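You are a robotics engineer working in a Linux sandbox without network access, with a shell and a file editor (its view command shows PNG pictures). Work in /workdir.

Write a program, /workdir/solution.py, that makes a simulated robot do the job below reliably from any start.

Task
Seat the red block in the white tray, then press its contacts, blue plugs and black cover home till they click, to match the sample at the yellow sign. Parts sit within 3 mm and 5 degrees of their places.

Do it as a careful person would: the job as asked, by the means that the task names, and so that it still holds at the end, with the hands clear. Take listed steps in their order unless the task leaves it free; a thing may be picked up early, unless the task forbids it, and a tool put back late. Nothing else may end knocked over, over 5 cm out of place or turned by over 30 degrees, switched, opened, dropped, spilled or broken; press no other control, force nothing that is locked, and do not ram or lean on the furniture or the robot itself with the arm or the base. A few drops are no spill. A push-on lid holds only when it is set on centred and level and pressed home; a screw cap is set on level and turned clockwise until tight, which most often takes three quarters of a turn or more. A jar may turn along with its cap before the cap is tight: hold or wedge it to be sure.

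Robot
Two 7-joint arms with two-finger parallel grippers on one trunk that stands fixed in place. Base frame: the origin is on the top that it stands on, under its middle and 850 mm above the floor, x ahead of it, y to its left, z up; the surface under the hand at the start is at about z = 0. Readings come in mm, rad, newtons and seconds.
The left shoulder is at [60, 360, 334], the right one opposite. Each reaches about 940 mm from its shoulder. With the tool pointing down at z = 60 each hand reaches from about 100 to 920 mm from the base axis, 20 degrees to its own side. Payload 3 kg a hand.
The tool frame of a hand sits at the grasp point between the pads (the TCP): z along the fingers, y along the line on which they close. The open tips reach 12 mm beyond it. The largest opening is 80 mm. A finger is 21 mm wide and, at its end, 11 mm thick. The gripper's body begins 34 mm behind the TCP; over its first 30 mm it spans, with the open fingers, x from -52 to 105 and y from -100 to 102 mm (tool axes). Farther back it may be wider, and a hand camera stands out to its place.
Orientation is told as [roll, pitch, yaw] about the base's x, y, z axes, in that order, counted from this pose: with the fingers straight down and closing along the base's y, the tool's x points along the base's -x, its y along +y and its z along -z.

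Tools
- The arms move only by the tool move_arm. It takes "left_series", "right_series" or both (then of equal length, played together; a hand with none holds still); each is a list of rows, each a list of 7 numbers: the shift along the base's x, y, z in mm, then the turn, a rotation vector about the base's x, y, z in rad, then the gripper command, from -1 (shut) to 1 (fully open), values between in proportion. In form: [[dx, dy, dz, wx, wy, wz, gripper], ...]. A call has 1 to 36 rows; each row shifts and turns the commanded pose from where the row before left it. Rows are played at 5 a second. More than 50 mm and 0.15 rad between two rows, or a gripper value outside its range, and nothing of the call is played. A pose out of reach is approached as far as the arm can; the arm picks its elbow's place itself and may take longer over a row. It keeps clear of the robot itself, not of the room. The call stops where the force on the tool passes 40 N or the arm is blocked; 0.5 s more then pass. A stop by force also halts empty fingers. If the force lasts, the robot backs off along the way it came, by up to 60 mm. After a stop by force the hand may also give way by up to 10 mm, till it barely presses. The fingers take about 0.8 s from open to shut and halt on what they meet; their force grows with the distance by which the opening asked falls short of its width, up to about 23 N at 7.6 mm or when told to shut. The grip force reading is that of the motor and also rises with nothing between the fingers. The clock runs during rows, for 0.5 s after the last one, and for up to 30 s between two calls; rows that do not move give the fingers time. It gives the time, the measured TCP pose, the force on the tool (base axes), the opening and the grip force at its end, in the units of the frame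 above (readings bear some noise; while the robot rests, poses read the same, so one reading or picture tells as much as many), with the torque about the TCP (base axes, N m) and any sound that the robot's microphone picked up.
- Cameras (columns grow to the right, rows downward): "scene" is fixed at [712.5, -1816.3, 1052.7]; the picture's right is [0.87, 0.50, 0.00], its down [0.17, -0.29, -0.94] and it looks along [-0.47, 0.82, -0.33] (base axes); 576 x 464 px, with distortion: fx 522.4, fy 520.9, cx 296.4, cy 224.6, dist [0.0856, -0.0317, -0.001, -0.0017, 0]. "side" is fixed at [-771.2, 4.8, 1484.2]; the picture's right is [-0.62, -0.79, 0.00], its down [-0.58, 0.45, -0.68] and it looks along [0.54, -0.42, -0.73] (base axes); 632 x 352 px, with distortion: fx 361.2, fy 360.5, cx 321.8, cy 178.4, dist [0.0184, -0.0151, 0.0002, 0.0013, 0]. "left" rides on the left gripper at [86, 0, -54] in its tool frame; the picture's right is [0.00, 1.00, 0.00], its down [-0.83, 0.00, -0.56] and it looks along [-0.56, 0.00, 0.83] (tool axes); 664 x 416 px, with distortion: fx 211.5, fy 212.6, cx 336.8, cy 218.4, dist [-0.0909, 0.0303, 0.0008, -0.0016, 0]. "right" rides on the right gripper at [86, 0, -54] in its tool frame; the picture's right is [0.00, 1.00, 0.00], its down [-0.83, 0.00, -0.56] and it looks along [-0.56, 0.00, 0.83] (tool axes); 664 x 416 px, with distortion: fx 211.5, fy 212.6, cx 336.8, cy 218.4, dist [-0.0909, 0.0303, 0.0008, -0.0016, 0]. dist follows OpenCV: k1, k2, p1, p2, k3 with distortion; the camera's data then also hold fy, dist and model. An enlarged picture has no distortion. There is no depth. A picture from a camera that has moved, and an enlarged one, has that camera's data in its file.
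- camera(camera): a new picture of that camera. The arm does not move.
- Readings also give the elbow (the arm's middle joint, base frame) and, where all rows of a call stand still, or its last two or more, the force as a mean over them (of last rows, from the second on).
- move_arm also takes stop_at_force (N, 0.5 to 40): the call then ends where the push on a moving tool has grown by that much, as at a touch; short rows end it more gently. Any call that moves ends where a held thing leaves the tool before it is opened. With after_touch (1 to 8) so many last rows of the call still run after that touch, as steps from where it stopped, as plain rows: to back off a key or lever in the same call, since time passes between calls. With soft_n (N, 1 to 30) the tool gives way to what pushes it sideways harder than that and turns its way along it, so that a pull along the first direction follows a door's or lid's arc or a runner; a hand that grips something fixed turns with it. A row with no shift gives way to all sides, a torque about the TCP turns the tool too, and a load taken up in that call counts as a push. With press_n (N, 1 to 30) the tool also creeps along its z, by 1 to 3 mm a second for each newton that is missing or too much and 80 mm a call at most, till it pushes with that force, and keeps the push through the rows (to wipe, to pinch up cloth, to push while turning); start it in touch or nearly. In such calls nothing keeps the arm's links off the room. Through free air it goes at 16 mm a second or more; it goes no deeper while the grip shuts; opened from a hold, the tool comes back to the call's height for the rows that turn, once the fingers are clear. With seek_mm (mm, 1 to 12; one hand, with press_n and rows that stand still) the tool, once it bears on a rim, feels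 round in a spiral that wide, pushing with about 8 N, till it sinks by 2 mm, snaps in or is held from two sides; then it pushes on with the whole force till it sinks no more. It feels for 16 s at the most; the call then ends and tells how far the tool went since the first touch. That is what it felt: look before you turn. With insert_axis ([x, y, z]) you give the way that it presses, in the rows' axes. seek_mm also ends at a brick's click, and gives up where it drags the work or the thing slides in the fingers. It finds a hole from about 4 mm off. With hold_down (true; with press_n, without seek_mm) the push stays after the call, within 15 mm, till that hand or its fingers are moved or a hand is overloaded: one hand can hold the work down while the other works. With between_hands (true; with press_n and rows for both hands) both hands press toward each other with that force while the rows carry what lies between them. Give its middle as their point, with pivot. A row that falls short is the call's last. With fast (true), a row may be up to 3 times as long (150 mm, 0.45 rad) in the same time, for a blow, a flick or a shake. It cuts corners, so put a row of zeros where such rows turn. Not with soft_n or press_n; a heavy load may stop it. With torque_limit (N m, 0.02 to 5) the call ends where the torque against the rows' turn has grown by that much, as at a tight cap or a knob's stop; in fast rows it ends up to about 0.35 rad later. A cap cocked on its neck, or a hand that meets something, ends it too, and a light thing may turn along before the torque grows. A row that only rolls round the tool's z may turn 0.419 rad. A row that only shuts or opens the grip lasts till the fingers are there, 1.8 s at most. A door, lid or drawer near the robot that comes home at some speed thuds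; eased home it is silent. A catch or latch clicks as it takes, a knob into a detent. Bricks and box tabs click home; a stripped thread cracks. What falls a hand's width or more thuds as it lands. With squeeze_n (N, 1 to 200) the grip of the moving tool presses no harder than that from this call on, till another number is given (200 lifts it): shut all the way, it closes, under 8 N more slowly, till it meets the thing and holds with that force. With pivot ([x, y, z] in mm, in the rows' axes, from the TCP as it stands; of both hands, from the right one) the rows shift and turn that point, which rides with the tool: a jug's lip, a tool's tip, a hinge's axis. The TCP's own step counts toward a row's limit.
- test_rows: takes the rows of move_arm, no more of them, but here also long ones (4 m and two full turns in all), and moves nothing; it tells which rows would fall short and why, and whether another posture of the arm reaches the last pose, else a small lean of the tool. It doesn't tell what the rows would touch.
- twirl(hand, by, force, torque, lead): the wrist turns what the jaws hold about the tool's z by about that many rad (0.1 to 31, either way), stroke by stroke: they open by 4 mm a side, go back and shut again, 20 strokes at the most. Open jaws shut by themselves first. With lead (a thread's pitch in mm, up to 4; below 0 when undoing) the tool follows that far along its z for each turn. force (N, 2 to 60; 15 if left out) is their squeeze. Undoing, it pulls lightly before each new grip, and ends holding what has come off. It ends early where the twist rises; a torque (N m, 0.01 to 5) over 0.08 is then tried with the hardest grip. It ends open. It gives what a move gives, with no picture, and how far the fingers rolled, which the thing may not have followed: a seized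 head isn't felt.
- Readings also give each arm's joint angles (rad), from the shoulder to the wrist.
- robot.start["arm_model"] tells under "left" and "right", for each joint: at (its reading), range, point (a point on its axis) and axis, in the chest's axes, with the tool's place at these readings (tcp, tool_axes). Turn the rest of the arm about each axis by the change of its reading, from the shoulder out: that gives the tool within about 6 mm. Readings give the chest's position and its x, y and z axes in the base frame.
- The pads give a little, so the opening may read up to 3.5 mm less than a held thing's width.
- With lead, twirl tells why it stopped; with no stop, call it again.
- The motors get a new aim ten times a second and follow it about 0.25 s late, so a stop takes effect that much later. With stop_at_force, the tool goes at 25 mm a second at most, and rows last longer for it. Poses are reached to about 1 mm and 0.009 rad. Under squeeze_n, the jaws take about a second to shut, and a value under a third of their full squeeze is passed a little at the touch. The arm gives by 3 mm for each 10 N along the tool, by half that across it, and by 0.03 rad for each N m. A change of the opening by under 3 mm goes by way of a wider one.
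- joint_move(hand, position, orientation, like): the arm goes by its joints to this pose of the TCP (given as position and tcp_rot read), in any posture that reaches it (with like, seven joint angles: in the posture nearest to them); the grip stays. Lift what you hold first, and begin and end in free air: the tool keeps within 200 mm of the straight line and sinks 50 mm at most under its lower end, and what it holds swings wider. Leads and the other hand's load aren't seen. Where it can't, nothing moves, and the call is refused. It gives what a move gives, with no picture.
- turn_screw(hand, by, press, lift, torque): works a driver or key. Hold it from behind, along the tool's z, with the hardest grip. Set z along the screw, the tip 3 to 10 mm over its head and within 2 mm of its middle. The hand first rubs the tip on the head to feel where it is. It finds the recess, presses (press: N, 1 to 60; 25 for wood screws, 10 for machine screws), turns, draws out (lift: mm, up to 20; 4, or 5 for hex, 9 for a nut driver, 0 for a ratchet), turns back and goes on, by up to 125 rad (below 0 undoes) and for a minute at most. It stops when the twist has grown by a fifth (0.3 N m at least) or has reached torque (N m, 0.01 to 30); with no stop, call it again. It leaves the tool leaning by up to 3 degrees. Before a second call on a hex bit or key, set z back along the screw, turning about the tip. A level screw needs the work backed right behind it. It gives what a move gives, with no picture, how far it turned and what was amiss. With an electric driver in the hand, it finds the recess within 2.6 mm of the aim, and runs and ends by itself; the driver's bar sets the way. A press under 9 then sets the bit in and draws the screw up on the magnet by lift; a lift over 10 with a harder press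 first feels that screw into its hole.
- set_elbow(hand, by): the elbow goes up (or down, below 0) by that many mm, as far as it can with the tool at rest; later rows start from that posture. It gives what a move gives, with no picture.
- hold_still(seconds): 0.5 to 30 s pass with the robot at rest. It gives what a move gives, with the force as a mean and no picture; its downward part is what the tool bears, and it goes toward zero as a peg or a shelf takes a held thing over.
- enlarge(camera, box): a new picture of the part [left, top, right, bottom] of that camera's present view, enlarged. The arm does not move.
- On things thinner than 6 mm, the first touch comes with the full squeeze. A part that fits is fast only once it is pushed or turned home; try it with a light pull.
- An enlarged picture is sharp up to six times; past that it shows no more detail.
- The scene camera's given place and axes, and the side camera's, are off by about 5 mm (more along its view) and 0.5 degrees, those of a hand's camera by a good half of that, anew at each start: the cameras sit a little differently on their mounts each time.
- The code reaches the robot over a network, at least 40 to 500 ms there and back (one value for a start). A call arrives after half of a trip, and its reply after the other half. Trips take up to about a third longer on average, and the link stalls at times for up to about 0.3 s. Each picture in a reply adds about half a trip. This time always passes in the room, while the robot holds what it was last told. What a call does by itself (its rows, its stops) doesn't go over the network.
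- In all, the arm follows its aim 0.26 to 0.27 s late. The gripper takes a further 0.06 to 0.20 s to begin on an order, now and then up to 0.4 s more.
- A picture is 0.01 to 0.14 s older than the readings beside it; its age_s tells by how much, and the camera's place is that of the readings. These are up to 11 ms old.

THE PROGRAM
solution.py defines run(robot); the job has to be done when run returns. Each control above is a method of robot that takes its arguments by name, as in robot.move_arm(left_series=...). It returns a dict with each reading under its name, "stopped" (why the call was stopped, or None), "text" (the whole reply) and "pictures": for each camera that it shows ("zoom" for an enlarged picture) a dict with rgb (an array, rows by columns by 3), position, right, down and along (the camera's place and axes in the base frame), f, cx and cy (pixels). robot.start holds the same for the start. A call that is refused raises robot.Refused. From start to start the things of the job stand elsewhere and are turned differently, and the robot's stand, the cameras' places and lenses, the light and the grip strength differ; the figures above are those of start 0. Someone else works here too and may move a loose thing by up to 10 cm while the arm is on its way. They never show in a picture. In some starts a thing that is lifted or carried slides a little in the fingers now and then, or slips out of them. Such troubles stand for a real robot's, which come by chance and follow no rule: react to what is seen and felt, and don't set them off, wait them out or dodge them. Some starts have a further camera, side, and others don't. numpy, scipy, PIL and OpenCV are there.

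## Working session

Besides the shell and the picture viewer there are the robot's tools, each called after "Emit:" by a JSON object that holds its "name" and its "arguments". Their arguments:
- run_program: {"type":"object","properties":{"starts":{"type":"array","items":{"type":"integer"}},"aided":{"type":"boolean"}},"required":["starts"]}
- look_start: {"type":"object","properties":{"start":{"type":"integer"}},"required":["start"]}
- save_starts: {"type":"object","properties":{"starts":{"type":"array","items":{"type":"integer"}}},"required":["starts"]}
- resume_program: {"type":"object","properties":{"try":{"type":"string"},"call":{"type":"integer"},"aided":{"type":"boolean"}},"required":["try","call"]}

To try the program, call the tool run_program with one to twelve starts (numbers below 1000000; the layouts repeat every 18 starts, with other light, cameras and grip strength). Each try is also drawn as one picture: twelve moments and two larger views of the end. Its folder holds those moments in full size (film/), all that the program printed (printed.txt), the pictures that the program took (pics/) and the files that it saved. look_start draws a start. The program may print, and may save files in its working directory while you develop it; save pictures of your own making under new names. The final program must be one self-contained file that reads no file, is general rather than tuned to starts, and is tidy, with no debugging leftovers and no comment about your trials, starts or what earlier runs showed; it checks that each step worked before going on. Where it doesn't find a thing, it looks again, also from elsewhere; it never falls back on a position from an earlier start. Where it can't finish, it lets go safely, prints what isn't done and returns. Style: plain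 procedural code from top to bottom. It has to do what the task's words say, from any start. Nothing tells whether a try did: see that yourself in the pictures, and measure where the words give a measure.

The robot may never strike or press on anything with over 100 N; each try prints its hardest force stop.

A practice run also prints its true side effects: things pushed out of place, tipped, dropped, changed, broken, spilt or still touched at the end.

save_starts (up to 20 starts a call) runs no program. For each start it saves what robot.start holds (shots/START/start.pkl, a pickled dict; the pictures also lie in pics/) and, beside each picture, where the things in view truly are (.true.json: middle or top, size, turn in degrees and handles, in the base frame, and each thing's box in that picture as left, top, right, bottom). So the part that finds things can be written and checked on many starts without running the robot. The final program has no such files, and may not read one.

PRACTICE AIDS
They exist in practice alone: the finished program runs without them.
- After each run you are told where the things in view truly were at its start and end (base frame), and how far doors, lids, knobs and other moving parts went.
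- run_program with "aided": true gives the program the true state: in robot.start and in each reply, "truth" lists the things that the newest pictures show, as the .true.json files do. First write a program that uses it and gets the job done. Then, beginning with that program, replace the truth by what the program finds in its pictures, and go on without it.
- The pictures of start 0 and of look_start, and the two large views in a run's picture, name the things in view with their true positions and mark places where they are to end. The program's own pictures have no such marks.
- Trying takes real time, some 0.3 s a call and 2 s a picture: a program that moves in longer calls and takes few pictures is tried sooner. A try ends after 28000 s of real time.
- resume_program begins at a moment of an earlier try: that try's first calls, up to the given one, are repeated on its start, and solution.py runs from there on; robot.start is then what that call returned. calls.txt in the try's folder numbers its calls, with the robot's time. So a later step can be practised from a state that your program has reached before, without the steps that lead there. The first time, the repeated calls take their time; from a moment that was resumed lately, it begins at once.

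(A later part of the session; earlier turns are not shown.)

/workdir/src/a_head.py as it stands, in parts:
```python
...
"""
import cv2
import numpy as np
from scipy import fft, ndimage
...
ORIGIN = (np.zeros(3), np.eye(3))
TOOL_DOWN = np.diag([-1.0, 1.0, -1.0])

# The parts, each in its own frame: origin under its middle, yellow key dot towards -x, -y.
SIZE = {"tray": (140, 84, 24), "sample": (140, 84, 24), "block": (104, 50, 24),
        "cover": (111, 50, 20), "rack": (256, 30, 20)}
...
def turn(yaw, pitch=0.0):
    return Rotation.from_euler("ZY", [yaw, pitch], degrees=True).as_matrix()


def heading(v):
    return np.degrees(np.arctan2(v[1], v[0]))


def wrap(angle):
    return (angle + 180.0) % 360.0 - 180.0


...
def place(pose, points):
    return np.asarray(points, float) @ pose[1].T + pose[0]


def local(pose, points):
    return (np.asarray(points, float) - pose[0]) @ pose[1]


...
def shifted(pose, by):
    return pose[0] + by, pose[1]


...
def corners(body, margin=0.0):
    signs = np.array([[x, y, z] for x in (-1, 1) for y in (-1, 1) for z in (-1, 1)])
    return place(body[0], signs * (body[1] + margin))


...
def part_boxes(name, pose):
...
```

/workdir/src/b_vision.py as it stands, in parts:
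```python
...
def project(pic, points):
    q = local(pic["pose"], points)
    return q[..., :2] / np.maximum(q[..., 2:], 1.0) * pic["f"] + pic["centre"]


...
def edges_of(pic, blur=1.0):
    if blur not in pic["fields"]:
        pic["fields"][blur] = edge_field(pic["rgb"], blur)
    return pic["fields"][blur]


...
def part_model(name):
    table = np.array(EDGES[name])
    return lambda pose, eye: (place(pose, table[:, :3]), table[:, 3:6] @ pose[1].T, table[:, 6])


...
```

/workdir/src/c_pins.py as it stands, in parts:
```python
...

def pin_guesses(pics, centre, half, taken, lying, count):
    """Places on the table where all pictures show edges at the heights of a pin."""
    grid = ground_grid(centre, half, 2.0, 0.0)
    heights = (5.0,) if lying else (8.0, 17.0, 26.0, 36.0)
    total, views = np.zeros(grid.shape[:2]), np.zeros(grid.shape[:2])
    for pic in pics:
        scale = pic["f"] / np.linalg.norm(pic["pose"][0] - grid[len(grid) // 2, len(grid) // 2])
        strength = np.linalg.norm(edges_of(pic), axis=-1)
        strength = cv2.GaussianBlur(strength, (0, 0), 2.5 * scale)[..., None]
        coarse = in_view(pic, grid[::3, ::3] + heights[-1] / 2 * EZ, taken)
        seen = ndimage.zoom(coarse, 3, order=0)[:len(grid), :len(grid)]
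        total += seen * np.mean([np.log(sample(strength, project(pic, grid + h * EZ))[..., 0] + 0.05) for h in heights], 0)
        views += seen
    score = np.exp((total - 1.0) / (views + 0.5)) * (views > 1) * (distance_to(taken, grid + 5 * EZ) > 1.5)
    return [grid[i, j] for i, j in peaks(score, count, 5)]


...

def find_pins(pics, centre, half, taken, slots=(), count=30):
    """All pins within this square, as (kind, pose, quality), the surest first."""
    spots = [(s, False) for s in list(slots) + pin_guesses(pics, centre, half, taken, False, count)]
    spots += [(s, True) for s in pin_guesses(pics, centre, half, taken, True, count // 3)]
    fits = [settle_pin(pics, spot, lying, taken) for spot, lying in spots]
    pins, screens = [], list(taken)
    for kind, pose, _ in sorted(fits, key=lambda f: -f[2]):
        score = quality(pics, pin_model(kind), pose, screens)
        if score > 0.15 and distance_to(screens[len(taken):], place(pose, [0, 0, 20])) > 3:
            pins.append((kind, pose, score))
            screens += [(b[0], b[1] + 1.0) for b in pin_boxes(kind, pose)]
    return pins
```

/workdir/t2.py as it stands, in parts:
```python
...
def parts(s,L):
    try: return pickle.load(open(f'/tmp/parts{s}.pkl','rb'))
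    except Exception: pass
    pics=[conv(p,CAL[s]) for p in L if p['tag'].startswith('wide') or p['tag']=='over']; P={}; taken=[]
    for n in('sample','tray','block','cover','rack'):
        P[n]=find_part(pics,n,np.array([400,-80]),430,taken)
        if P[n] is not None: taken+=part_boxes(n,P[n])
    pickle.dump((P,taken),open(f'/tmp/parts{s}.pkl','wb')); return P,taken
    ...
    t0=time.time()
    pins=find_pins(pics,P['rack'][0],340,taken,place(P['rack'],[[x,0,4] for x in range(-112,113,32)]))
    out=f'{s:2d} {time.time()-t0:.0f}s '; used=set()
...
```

```bash
cd /workdir && python3 - <<'E'
s=open('/workdir/src/c_pins.py').read()
s=s.replace('''def pin_guesses(''','''def without(pic, parts):
    """A copy of the picture whose edge fields are wiped along the edges of these parts."""
    wipe = np.zeros(pic["rgb"].shape[:2], np.uint8)
    for name, pose in parts.items():
        width = int(2 + 3 * pic["f"] / np.linalg.norm(pose[0] - pic["pose"][0]))
        for body in part_boxes(name, pose):
            if local(pic["pose"], corners(body))[:, 2].min() > 20:
                uv = project(pic, corners(body)).round().astype(int)
                for a, b in [(a, a | bit) for a in range(8) for bit in (1, 2, 4) if name == "rack" and not a & bit]:
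                    cv2.line(wipe, uv[a].tolist(), uv[b].tolist(), 1, width)
                if name != "rack":
                    cv2.polylines(wipe, [cv2.convexHull(uv)], True, 1, width)
                    cv2.fillConvexPoly(wipe, cv2.convexHull(uv), 1)
        for u in project(pic, part_model(name)(pose, None)[0]).clip(-999, 9999).round().astype(int):
            cv2.circle(wipe, u.tolist(), width // 2 + 1, 1, -1)
    return dict(pic, fields={blur: edges_of(pic, blur) * (1 - wipe)[..., None] for blur in (1.0, 1.3)})


def pin_guesses(''')
s=s.replace('''def find_pins(pics, centre, half, taken, slots=(), count=30):
    """All pins within this square, as (kind, pose, quality), the surest first."""
''','''def find_pins(pics, centre, half, parts, count=24):
    """All pins within this square, as (kind, pose, quality), the surest first."""
    taken = [body for name, pose in parts.items() for body in part_boxes(name, pose)]
    pics = [without(pic, parts) for pic in pics]
    slots = place(parts["rack"], [[x, 0, 4] for x in range(-112, 113, 32)]) if "rack" in parts else []
    slots = [s for s in slots if np.abs(s - centre)[:2].max() < half]
''')
s=s.replace('score > 0.15','score > 0.1')
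open('/workdir/src/c_pins.py','w').write(s)
s=open('/workdir/t2.py').read()
s=s.replace("340,taken,place(P['rack'],[[x,0,4] for x in range(-112,113,32)]))","340,P)")
open('/workdir/t2.py','w').write(s)
E
export OMP_NUM_THREADS=1 OPENBLAS_NUM_THREADS=1; (python3 t2.py wide 2 3 4 5 6 7 8 & python3 t2.py wide 9 10 11 12 13 16 18; wait); echo;  (python3 t2.py tile 2 3 4 5 6 7 8 & python3 t2.py tile 9 10 11 12 13 16 18; wait)
```

```text
 9 12s  b:0.71/2.1 b:0.68/2.3 g:0.62/1.3 g:0.61/2.5 s:0.41/1.1 s:0.36/0.9 s:0.31/1.2 s:0.29/0.7 [s:0.20 169,211] [s:0.15 548,48] [s:0.14 178,202] [s:0.14 455,-289] [s:0.14 190,192] [s:0.13 215,166] [sL:0.12 143,128] [sL:0.10 265,-13] MISSED []
 2 12s  b:0.70/0.7 b:0.69/1.2 g:0.66/0.9 g:0.61/1.4 s:0.41/1.1 [sL:0.32 601,-375] s:0.31/1.4 s:0.29/1.8 [s:0.32 600,-362] s:0.26/1.5 [s:0.20 589,-363] [s:0.18 231,-44] [s:0.16 42,41] [sL:0.13 430,-350] MISSED []
10 11s  b:0.67/4.1 b:0.60/2.0 g:0.57/3.0 s:0.31/2.2 s:0.26/1.7 s:0.22/1.3 [s:0.21 41,44] [s:0.15 220,51] [sL:0.14 425,-349] [s:0.12 418,-328] [s:0.12 63,28] [sL:0.12 96,78] [s:0.11 439,49] g:0.11/2.0 MISSED [('silver contact', [414.0, -81.0, 25.0])]
 3 11s  b:0.63/2.0 b:0.63/3.4 g:0.53/1.4 s:0.36/2.3 s:0.31/2.1 s:0.30/1.4 s:0.29/1.9 g:0.24/2.7 [s:0.20 576,-354] [s:0.18 234,-46] [sL:0.17 428,-328] [sL:0.12 224,-38] [s:0.14 419,-328] [s:0.13 65,26] [s:0.12 173,138] [s:0.11 521,7] MISSED []
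11 12s  g:0.70/1.4 g:0.70/1.4 b:0.68/0.7 b:0.66/1.1 s:0.43/1.1 s:0.38/0.6 s:0.33/0.6 [s:0.25 23,51] [s:0.18 124,-42] s:0.14/1.4 [s:0.14 17,39] [s:0.12 507,-6] MISSED []
 4 12s  b:0.67/1.7 g:0.64/2.2 g:0.61/3.1 b:0.60/2.4 sL:0.37/1.9 s:0.34/4.0 s:0.34/1.4 s:0.32/1.7 [s:0.18 201,-162] [s:0.17 74,-280] [s:0.16 110,-422] [s:0.16 54,10] [sL:0.15 135,-93] [sL:0.15 114,78] [s:0.16 187,-162] [s:0.13 257,-137] [s:0.13 36,58] [s:0.10 116,-405] MISSED []
 5 12s  b:0.67/0.3 b:0.66/0.6 g:0.65/1.2 g:0.56/0.8 s:0.39/0.9 s:0.33/1.3 s:0.28/0.5 [b:0.28 281,322] [s:0.24 200,-23] [sL:0.17 390,-126] [s:0.17 56,42] s:0.15/5.3 [sL:0.16 370,-172] [s:0.24 41,43] [sL:0.15 109,92] [sL:0.10 428,-325] [s:0.10 176,140] MISSED []
12 12s  b:0.50/2.4 b:0.49/5.5 g:0.46/1.8 g:0.44/3.4 s:0.32/4.2 [s:0.25 40,45] s:0.22/1.7 s:0.22/2.5 [sL:0.20 348,-99] [s:0.18 18,33] s:0.17/2.7 [s:0.15 217,38] [s:0.13 371,-177] [s:0.11 175,135] [s:0.11 396,-173] [s:0.11 331,-20] [s:0.10 26,21] MISSED []
 6 11s  b:0.71/1.1 b:0.71/1.2 g:0.70/1.0 g:0.69/0.6 s:0.48/1.0 s:0.44/1.2 s:0.43/0.9 s:0.35/0.9 [s:0.25 235,-49] [s:0.24 21,42] [s:0.15 45,-44] [s:0.14 55,17] [s:0.11 397,-89] [s:0.10 188,108] [s:0.10 374,7] [s:0.11 173,133] MISSED []
13 13s  b:0.74/0.7 g:0.68/1.1 b:0.67/1.1 g:0.65/0.7 s:0.44/0.6 s:0.41/0.4 [sL:0.27 284,198] [s:0.21 22,42] [s:0.20 229,7] [sL:0.18 97,65] [s:0.18 121,-42] s:0.17/3.8 [sL:0.12 429,-322] [s:0.12 55,25] [s:0.11 176,139] s:0.11/6.1 MISSED []
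 7 11s  b:0.72/1.5 g:0.71/1.6 g:0.67/1.5 b:0.57/1.6 s:0.46/1.2 s:0.42/0.9 s:0.41/0.7 s:0.36/1.0 [b:0.31 317,285] [s:0.30 241,-2] [sL:0.14 413,-148] [sL:0.21 483,-82] [sL:0.15 145,56] [sL:0.15 464,-382] [s:0.13 234,72] [s:0.14 204,104] [s:0.14 186,124] [s:0.11 428,-131] [s:0.13 218,89] MISSED []
16 12s  b:0.63/0.1 g:0.60/0.5 s:0.49/1.2 s:0.41/1.2 s:0.38/1.7 b:0.35/3.1 [s:0.26 416,94] s:0.27/0.5 g:0.20/0.6 [sL:0.19 437,-307] [s:0.18 454,-291] [sL:0.15 130,103] [s:0.14 464,129] [s:0.12 187,193] [sL:0.10 273,-16] [s:0.17 177,203] MISSED []
 8 12s  b:0.67/2.7 b:0.65/1.2 g:0.63/1.0 g:0.62/2.4 s:0.45/1.9 s:0.38/3.0 s:0.36/1.5 s:0.31/1.1 [s:0.21 537,-144] [s:0.17 193,192] [s:0.16 207,176] [sL:0.11 469,-131] [s:0.12 177,208] [s:0.12 270,-15] [sL:0.11 457,-308] [sL:0.14 461,15] MISSED []
18 12s  b:0.72/1.1 b:0.70/1.3 g:0.70/1.8 g:0.62/0.8 s:0.52/1.1 s:0.45/1.3 s:0.40/1.6 [s:0.21 27,48] s:0.20/1.7 [sL:0.18 428,-347] [sL:0.15 220,-58] [s:0.15 184,136] [s:0.13 285,178] [s:0.12 352,26] [s:0.11 45,32] [s:0.11 430,1] [s:0.11 504,-94] MISSED []

 2 22s  b:0.76/1.0 b:0.75/0.6 g:0.75/1.3 g:0.72/1.1 s:0.50/1.0 s:0.43/1.5 s:0.41/1.3 [s:0.30 370,-6] [s:0.26 22,49] [s:0.24 606,-368] [s:0.25 597,-366] [s:0.22 235,-49] [s:0.18 587,-359] [sL:0.15 370,-192] [s:0.11 302,67] [s:0.11 60,20] MISSED [('silver contact', [528.0, -90.0, 21.0])]
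 9 23s  b:0.76/1.8 b:0.71/2.0 g:0.71/1.0 g:0.69/2.6 s:0.50/0.8 s:0.47/0.9 [sL:0.46 44,213] s:0.45/1.2 s:0.42/0.9 [s:0.33 381,162] [sL:0.17 256,-5] [s:0.19 60,223] [s:0.14 171,211] [s:0.13 78,261] [sL:0.12 132,100] [s:0.12 187,195] [s:0.11 66,248] [s:0.10 202,174] MISSED []
 3 22s  b:0.67/2.4 s:0.50/1.9 s:0.39/1.4 s:0.39/2.3 s:0.31/1.1 [s:0.31 596,-374] [sL:0.16 466,-48] [s:0.27 608,-364] [s:0.22 234,-47] g:0.22/2.4 [sL:0.21 575,-381] [sL:0.17 401,-343] [s:0.15 369,-181] [s:0.15 574,-362] [s:0.15 419,-328] [s:0.12 59,31] [s:0.11 172,137] MISSED [('gold contact', [504.0, -35.0, 21.0]), ('blue plug', [333.0, 198.0, 19.0])]
10 22s  b:0.67/4.7 s:0.47/3.0 s:0.41/2.4 s:0.29/1.1 g:0.22/2.1 [sL:0.22 574,-378] [s:0.23 575,-363] s:0.16/1.6 [sL:0.13 96,77] [s:0.12 63,29] [s:0.11 419,-327] [s:0.11 233,-47] [s:0.10 128,-31] MISSED [('blue plug', [407.0, 55.0, 19.0]), ('gold contact', [435.0, 79.0, 21.0])]
11 21s  g:0.79/1.7 g:0.74/1.1 b:0.74/1.0 s:0.58/1.5 [sL:0.35 596,-374] [s:0.26 22,43] [s:0.21 595,-364] [s:0.19 47,24] s:0.19/1.8 [sL:0.14 373,-184] [s:0.12 179,136] [s:0.12 311,88] [s:0.11 282,1] [s:0.11 234,-50] MISSED [('silver contact', [507.0, -75.0, 21.0]), ('blue plug', [299.0, 198.0, 19.0]), ('silver contact', [532.0, -5.0, 21.0])]
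 4 22s  b:0.64/3.0 g:0.63/3.8 g:0.56/2.7 b:0.48/2.6 sL:0.44/1.5 s:0.39/2.7 s:0.36/2.2 [s:0.18 73,-279] [s:0.14 44,-277] [s:0.17 110,-421] [sL:0.10 237,-343] [s:0.16 146,-97] [sL:0.15 115,-103] [s:0.14 257,-135] [s:0.14 50,11] [sL:0.13 116,-283] [sL:0.12 117,68] [s:0.15 199,-162] [s:0.14 189,-162] MISSED [('silver contact', [394.0, -351.0, 21.0])]
12 22s  b:0.54/5.3 g:0.52/3.5 g:0.51/3.5 s:0.48/3.0 b:0.48/1.9 [sL:0.44 452,-45] s:0.28/1.3 s:0.26/1.9 [s:0.25 405,15] [s:0.23 45,31] [s:0.19 369,-173] [s:0.10 175,135] [sL:0.14 221,-43] [sL:0.10 400,-349] [s:0.10 108,-32] MISSED [('silver contact', [463.0, -64.0, 21.0])]
 5 23s  b:0.73/0.5 b:0.71/0.6 s!!:0.67/1.8 g:0.65/1.2 s:0.52/1.9 s:0.49/0.8 s:0.45/0.7 s:0.42/1.8 [sL:0.51 440,5] [s:0.25 603,-359] [s:0.25 201,-24] [s:0.25 30,41] [s:0.13 12,44] [sL:0.17 235,-65] [s:0.15 587,-354] [s:0.11 171,139] [s:0.11 59,25] MISSED []
13 22s  g:0.78/0.9 b:0.78/0.5 g:0.75/0.8 s:0.46/0.7 s:0.29/1.7 [s:0.27 609,-369] [s:0.25 35,41] s:0.18/4.0 [s:0.17 583,-353] [s:0.16 47,21] [sL:0.19 411,-5] [s:0.12 175,140] MISSED [('silver contact', [519.0, -75.0, 21.0]), ('blue plug', [284.0, 210.0, 19.0])]
 6 23s  g:0.80/1.1 b:0.78/1.0 b:0.77/1.2 g:0.75/1.1 s:0.57/1.3 s:0.50/1.8 s:0.50/1.4 [sL:0.31 617,-376] [s:0.28 20,42] [s:0.25 234,-50] [s:0.24 596,-362] [sL:0.23 573,-375] [sL:0.11 363,-183] [s:0.18 582,-355] [s:0.16 375,5] [s:0.11 175,138] MISSED [('silver contact', [516.0, -56.0, 21.0])]
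16 23s  s:0.45/1.4 [sL:0.45 46,216] s:0.43/1.7 s:0.38/1.1 b:0.36/1.8 g:0.32/0.7 [sL:0.21 438,-310] [sL:0.17 262,0] [sL:0.17 143,130] [s:0.17 61,221] [s:0.16 454,-292] [s:0.15 121,308] [s:0.15 91,262] [sL:0.13 391,-157] [s:0.10 220,153] [s:0.10 184,197] MISSED [('blue plug', [414.0, 105.0, 19.0]), ('silver contact', [525.0, -3.0, 21.0]), ('gold contact', [461.0, 164.0, 21.0])]
 7 22s  b:0.78/1.4 g:0.77/1.4 g:0.74/1.5 s:0.62/1.0 s!!:0.61/2.1 s:0.53/0.6 s:0.50/0.6 s:0.50/1.8 [s:0.32 639,-394] [s:0.31 241,-2] [s:0.21 443,-70] [s:0.21 623,-390] [sL:0.19 404,-226] [s:0.13 271,-82] [sL:0.17 132,29] [sL:0.16 446,-386] [s:0.13 241,71] [s:0.11 213,99] MISSED []
18 22s  b:0.77/1.1 b:0.76/1.2 g:0.74/1.7 g:0.63/1.0 s:0.55/1.3 s:0.49/1.1 s:0.51/1.1 [sL:0.46 9,181] s:0.28/1.5 [sL:0.28 402,-346] [s:0.28 61,266] [s:0.22 73,296] [sL:0.19 217,-52] [s:0.16 259,211] [s:0.17 27,187] [sL:0.14 91,74] [s:0.13 424,6] [s:0.11 560,-301] [s:0.10 402,-114] MISSED []
 8 22s  b:0.74/0.7 g:0.71/0.7 g:0.68/2.4 b:0.67/3.4 s:0.51/1.1 s:0.50/2.2 s:0.49/1.7 [sL:0.46 46,217] s:0.43/2.0 [s:0.24 363,89] [s:0.23 352,167] [s:0.22 535,-140] [s:0.18 67,222] [sL:0.16 259,-5] [s:0.15 88,257] [s:0.12 212,171] [s:0.12 174,204] [s:0.11 291,100] [s:0.10 227,156] MISSED []
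```

```bash
cd /workdir && cat > src/d_motion.py <<'E'


# ---------------------------------------------------------------- moving

class Trouble(Exception):
    """A step did not work out."""


def note(cell, reply):
    cell.now.update({key: value for key, value in reply.items() if key != "pictures"})
    return reply


def tool_pose(cell, hand):
    rotation = Rotation.from_euler("xyz", cell.now[hand + "_tcp_rot"]).as_matrix() @ TOOL_DOWN
    return np.array(cell.now[hand + "_position"], float), rotation


def tool_at(position, yaw, pitch=0.0):
    return np.array(position, float), turn(yaw, pitch) @ TOOL_DOWN


def yaw_of(pose):
    return heading(pose[1][:, 1]) - 90.0


def bearing(hand, point):
    return heading(point - SHOULDER[hand])


def twist(hand, pose):
    """How far the last joint is from the middle of its range."""
    return wrap(yaw_of(pose) - bearing(hand, pose[0]) - EASY_YAW[hand])


def glide(hand, start, goal, step=46.0):
    """The poses on the straight way from start to goal, turning the way round that the wrist allows."""
    by = twist(hand, goal) - twist(hand, start) + wrap(bearing(hand, goal[0]) - bearing(hand, start[0]))
    first, last = (Rotation.from_matrix(turn(-yaw_of(p)) @ p[1] @ TOOL_DOWN).as_rotvec() for p in (start, goal))
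    swept = np.hypot(np.radians(by), np.linalg.norm(last - first))
    count = int(np.ceil(max(np.linalg.norm(goal[0] - start[0]) / step, swept / 0.135, 1e-3)))
    return [(start[0] + t * (goal[0] - start[0]),
             turn(yaw_of(start) + t * by) @ Rotation.from_rotvec(first + t * (last - first)).as_matrix() @ TOOL_DOWN)
            for t in np.linspace(0, 1, count + 1)]


def rows_for(cell, hand, poses):
    grip = cell.opening[hand] / 40.0 - 1.0
    return [[*map(float, b[0] - a[0]), *map(float, Rotation.from_matrix(b[1] @ a[1].T).as_rotvec()), float(grip)]
            for a, b in zip(poses, poses[1:])]


def play(cell, hand, poses, **options):
    """Moves through these poses, the first being the present one, and gives the last reply."""
    rows = rows_for(cell, hand, poses)
    for first in range(0, len(rows), 36):
        reply = note(cell, cell.robot.move_arm(**{hand + "_series": rows[first:first + 36]}, **options))
        if reply["stopped"]:
            break
    return reply


def move(cell, hand, goal, step=46.0, **options):
    return play(cell, hand, glide(hand, tool_pose(cell, hand), goal, step), **options)


def nudge(cell, hand, by, step=46.0, **options):
    return move(cell, hand, shifted(tool_pose(cell, hand), by), step, **options)


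def set_fingers(cell, hand, opening):
    cell.opening[hand] = opening
    play(cell, hand, [ORIGIN, ORIGIN])
    return cell.now[hand + "_width"]
E
python3 - <<'E'
s=open('/workdir/src/a_head.py').read()
s=s.replace('''import cv2
''','''from types import SimpleNamespace

import cv2
''').replace('''
# The parts, each''','''SHOULDER = {"left": np.array([60.0, 360.0, 334.0]), "right": np.array([60.0, -360.0, 334.0])}
EASY_YAW = {"left": -45.0, "right": 45.0}

# The parts, each''')
open('/workdir/src/a_head.py','w').write(s)
E
cat > x1.py <<'E'

def show(tag,r,h):
    extra=[l for l in r['text'].split('\n') if not l.startswith(('left','right','chest','clock'))]
    print(tag,r['clock'],r[h+'_position'],np.round(r[h+'_tcp_rot'],3).tolist(),'F',r[h+'_contact_force'],'w',r[h+'_width'],r[h+'_joint angles'],r['stopped'],extra)
def run(robot):
    np.set_printoptions(precision=2,suppress=True)
    cell=SimpleNamespace(robot=robot,now={},opening={'left':80,'right':80}); note(cell,robot.start)
    print(robot.start['arm_model']['right'])
    move(cell,'left',tool_at([380,520,400],0)); show('park',move(cell,'right',tool_at([380,-520,400],0)),'right')
    for h,p,yaw,pitch in [('right',[176,-261,33],90,0),('right',[250,-343,33],45,0),('right',[183,-163,33],90,0),('right',[300,-100,33],90,0),('left',[176,-261,33],-120,0),('left',[250,-343,33],-120,0),('left',[183,-163,33],-120,0)]:
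        a=tool_pose(cell,h); g=tool_at(p,yaw,pitch); m=shifted(g,[0,0,150])
        P=glide(h,a,m)+glide(h,m,g)[1:]
        r=robot.test_rows(**{h+'_series':rows_for(cell,h,P)}); print(h,p,len(P)-1,{k:v for k,v in r.items() if k!='pictures'})
    # handover, empty hands
    C=np.array([430,0,250.])
    for giver,taker,yaw in(('left','right',-45),):
        # giver's z points along yaw, camera down
        G=tool_at(C,yaw,-90); print(G[1])
        set_fingers(cell,giver,7); set_fingers(cell,taker,24)
        show('g',move(cell,giver,G),giver)
        T=tool_at(C+G[1][:,2]*8+[0,0,128],yaw+180)
        show('t',move(cell,taker,T),taker)
        robot.camera(camera='right'); robot.camera(camera='left')
        for k in range(5): show('d',nudge(cell,taker,[0,0,-20],stop_at_force=5),taker)
        robot.camera(camera='scene'); robot.enlarge(camera='right',box=[260,200,410,330]); robot.enlarge(camera='left',box=[260,200,410,330])
        show('open',nudge(cell,giver,-G[1][:,2]*40),giver)
        for k in range(4):
            r=nudge(cell,taker,[0,0,10]); print(r['right_position'],r['right_tcp_rot']); r=robot.camera(camera='right'); p=r['pictures']['right']; note(cell,r); print(r['right_position'],r['right_tcp_rot'],local(tool_pose(cell,'right'),p['position']),p['age_s'] if 'age_s' in p else p.keys())
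            r=note(cell,robot.hold_still(seconds=0.5)); print(r['right_position'],r['right_tcp_rot'])
E
cat src/a_head.py src/d_motion.py x1.py > solution.py
```

```text
(no output)
```

Emit:
{"name": "run_program", "arguments": {"starts": [4], "aided": true}}

```text
start 4: the program crashed; ended at 26 s after 26 calls; force stops 0; side effects: none; picture: runs/009_start4/film.png
truly, at the start (base frame, mm): white tray middle [350.0, -232.0, 12.0], turned 167.0 degrees; red block middle [346.0, -447.0, 12.0], turned 77.0 degrees; silver contact middle [250.0, -343.0, 21.0], turned -62.0 degrees; gold contact middle [149.0, -70.0, 21.0], turned 9.0 degrees; silver contact middle [394.0, -351.0, 21.0], turned -26.0 degrees; blue plug middle [194.0, -92.0, 19.0], turned 66.0 degrees; blue plug middle [170.0, -12.0, 19.0], turned -164.0 degrees; silver contact middle [176.0, -261.0, 21.0], turned 126.0 degrees; silver contact middle [183.0, -163.0, 6.0], turned -94.0 degrees; gold contact middle [267.0, -115.0, 21.0], turned 86.0 degrees; black cover middle [362.0, -63.0, 10.0], turned 27.0 degrees; backlight button middle [140.0, -683.0, 34.0], slid to -0.0 (shut 0.0, open 4.0)
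truly, at the end (base frame, mm): white tray middle [350.0, -232.0, 12.0], turned 167.0 degrees; red block middle [346.0, -447.0, 12.0], turned 77.0 degrees; silver contact middle [250.0, -343.0, 21.0], turned -62.0 degrees; gold contact middle [149.0, -70.0, 21.0], turned 9.0 degrees; silver contact middle [394.0, -351.0, 21.0], turned -26.0 degrees; blue plug middle [194.0, -92.0, 19.0], turned 66.0 degrees; blue plug middle [170.0, -12.0, 19.0], turned -164.0 degrees; silver contact middle [176.0, -261.0, 21.0], turned 126.0 degrees; silver contact middle [183.0, -163.0, 6.0], turned -94.0 degrees; gold contact middle [267.0, -115.0, 21.0], turned 86.0 degrees; black cover middle [362.0, -63.0, 10.0], turned 27.0 degrees; contact rack middle [235.0, -170.0, 10.0], turned 90.0 degrees; pressed parts dish middle [125.0, 250.0, 4.0], turned 90.0 degrees
truly, parts that move: backlight button slides from 0 (shut) to 4 (open) mm: -0 at the start, -0 to -0 on the way, -0 at the end; hand press lever turns from 0 (shut) to 72 (open) degrees: -0 at the start, -0 to -0 on the way, -0 at the end
 'tilt': 95, 'foot_top_z': [-5.0, 16.0]}, {'name': 'gold contact', 'centre': [267.0, -115.0, 21.0], 'size': [12.0, 12.0, 42.0], 'yaw': 86.0, 'tilt': 0, 'foot_top_z': [0.0, 42.0]}, {'name': 'black cover', 'centre': [362.0, -63.0, 10.0], 'size': [111.0, 50.0, 20.0], 'yaw': 27.0, 'tilt': 0, 'foot_top_z': [0.0, 20.0]}, {'name': 'hand press lever', 'centre': [444.0, 865.0, 278.0], 'handles': [[444.0, 865.0, 370.0]], 'moves': 'turns', 'axis': [0.0, 1.0, 0.0], 'pivot': [444.0, 865.0, 160.0], 'now': -0.0, 'shut_open': [0.0, 72.0]}]}
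[[-0.    0.71  0.71]
 [ 0.    0.71 -0.71]
 [-1.    0.   -0.  ]]
g 12.2 [421.3, 90.1, 276.9] [-0.012, -1.292, -0.634] F [-0.6, 0.3, -0.1] w 6.7 [-0.473, -1.358, 1.541, 2.871, 2.855, 0.82, -1.58] None []
t 16.4 [437.2, -6.3, 376.3] [0.005, 0.002, 2.355] F [0.3, 0.4, 0.6] w 24.0 [0.346, -0.129, 0.391, 2.091, 0.052, 1.176, -1.642] None []
d 18.0 [437.0, -6.2, 357.9] [0.002, 0.0, 2.351] F [1.0, -0.2, -0.2] w 24.0 [0.347, -0.119, 0.393, 2.128, 0.051, 1.126, -1.635] None []
d 19.4 [437.5, -5.9, 337.3] [0.004, 0.0, 2.351] F [0.2, 1.0, -0.5] w 24.0 [0.347, -0.098, 0.394, 2.161, 0.044, 1.075, -1.63] None []
d 20.8 [437.9, -6.0, 318.2] [0.002, 0.0, 2.351] F [0.0, -0.1, 0.3] w 24.0 [0.349, -0.079, 0.396, 2.19, 0.035, 1.025, -1.625] None []
d 22.2 [437.5, -5.1, 297.6] [0.002, 0.0, 2.351] F [-0.6, 0.1, -0.6] w 24.0 [0.351, -0.052, 0.4, 2.218, 0.024, 0.974, -1.614] None []
d 23.6 [437.8, -6.1, 277.8] [0.002, 0.0, 2.351] F [0.1, 0.6, 0.8] w 24.0 [0.351, -0.026, 0.401, 2.246, 0.014, 0.923, -1.607] None []
open 24.7 [393.7, 119.2, 276.6] [-0.014, -1.29, -0.633] F [0.4, 1.0, -0.2] w 6.7 [-0.333, -1.347, 1.508, 2.993, 2.861, 0.806, -1.593] None []
[438.1, -5.5, 288.5] [0.002, 0.0, 2.351]
Traceback (most recent call last):
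  File "solution.py", line 246, in run
    r=nudge(cell,taker,[0,0,10]); print(r['right_position'],r['right_tcp_rot']); r=robot.camera(camera='right'); p=r['pictures']['right']; note(cell,r); print(r['right_position'],r['right_tcp_rot'],local(tool_pose(cell,'right'),p['position']),p['age_s'] if 'age_s' in p else p.keys())
                                                                                                                                                               ~^^^^^^^^^^^^^^^^^^
KeyError: 'right_position'
```

```bash
cd /workdir && head -9 runs/009_start4/printed.txt | sed "s/'truth'.*//" | cut -c1-1500
```

```text
{'at': [-0.48817, -0.75939, 0.0014, 2.73598, 0.00105, 1.16501, -0.48799], 'range': [[-2.86234, 2.86234], [-1.72788, 1.72788], [-2.86234, 2.86234], [0.10472, 3.03687], [-2.86234, 2.86234], [-0.57596, 3.12414], [-3.64774, 2.07694]], 'point': [[60.0, -360.0, 0.0], [60.0, -360.0, 0.0], [-132.2, -258.0, 229.2], [-79.3, -285.9, 286.0], [261.3, -466.4, 210.2], [261.3, -466.4, 210.2], [339.0, -507.6, 103.2]], 'axis': [[0.0, 0.0, 1.0], [0.469, 0.8832, 0.0], [-0.6081, 0.3229, 0.7252], [0.4681, 0.8837, -0.001], [0.8117, -0.4304, -0.3947], [0.4684, 0.8835, -0.0001], [-0.0001, 0.0, -1.0]], 'slides': [False, False, False, False, False, False, False], 'tcp': [339.0, -507.6, 3.2], 'tool_axes': [[-1.0, -0.0004, 0.0001], [-0.0004, 1.0, 0.0], [-0.0001, 0.0, -1.0]]}
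park 4.4 [377.8, -520.5, 400.3] [0.0, 0.0, 0.002] F [-0.8, -1.0, 0.1] w 79.6 [-0.475, -0.644, 0.007, 2.499, 0.003, 1.286, -0.473] None []
right [176, -261, 33] 16 {'stopped': None, 'text': 'right hand would fall short: row 8, 9, 10, 11, 12, 13, 14, 15, 16 (row 8: joint 2, 4 at its end (1 is at the shoulder); short by 32.0 mm and 0.122 rad; no clear posture reaches the last pose from here)', 'right hand would fall short': 'row 8, 9, 10, 11, 12, 13, 14, 15, 16 (row 8: joint 2, 4 at its end (1 is at the shoulder); short by 32.0 mm and 0.122 rad; no clear posture reaches the last pose from here)', 
right [250, -343, 33] 11 {'stopped': None, 'text': "right hand would fall short: row 6, 7, 8, 9, 10, 11 (row 6: the arm would meet the robot's body; short by 36.0 mm and 0.087 rad; another posture of the arm reaches the last pose)", 'right hand would fall short': "row 6, 7, 8, 9, 10, 11 (row 6: the arm would meet the robot's body; short by 36.0 mm and 0.087 rad; another posture of the arm reaches the last pose)", 
right [183, -163, 33] 16 {'stopped': None, 'text': "right hand would fall short: row 8, 9, 10, 11, 12, 13, 14, 15, 16 (row 8: the arm would meet the robot's body; short by 30.0 mm and 0.105 rad; another posture of the arm reaches the last pose)", 'right hand would fall short': "row 8, 9, 10, 11, 12, 13, 14, 15, 16 (row 8: the arm would meet the robot's body; short by 30.0 mm and 0.105 rad; another posture of the arm reaches the last pose)", 
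right [300, -100, 33] 16 {'stopped': None, 'text': 'every row is in reach', 'every row is in reach': '', 
left [176, -261, 33] 23 {'stopped': None, 'text': 'left hand would fall short: row 18, 19 (row 18: the arm would meet the other arm; short by 17.0 mm and 0.035 rad; no clear posture reaches the last pose from here; it does with the tool turned by [-0.227, 0.14, 0.0] rad about the base axes)', 'left hand would fall short': 'row 18, 19 (row 18: the arm would meet the other arm; short by 17.0 mm and 0.035 rad; no clear posture reaches the last pose from here; it does with the tool turned by [-0.227, 0.14, 0.0] rad about the base axes)', 
left [250, -343, 33] 24 {'stopped': None, 'text': 'left hand would fall short: row 19, 20, 21, 22, 23, 24 (row 19: the arm would meet the other arm; short by 12.0 mm and 0.035 rad; no clear posture reaches the last pose from here; it does with the tool turned by [-0.227, 0.122, 0.0] rad about the base axes)', 'left hand would fall short': 'row 19, 20, 21, 22, 23, 24 (row 19: the arm would meet the other arm; short by 12.0 mm and 0.035 rad; no clear posture reaches the last pose from here; it does with the tool turned by [-0.227, 0.122, 0.0] rad about the base axes)', 
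left [183, -163, 33] 21 {'stopped': None, 'text': 'every row is in reach', 'every row is in reach': '', 
```

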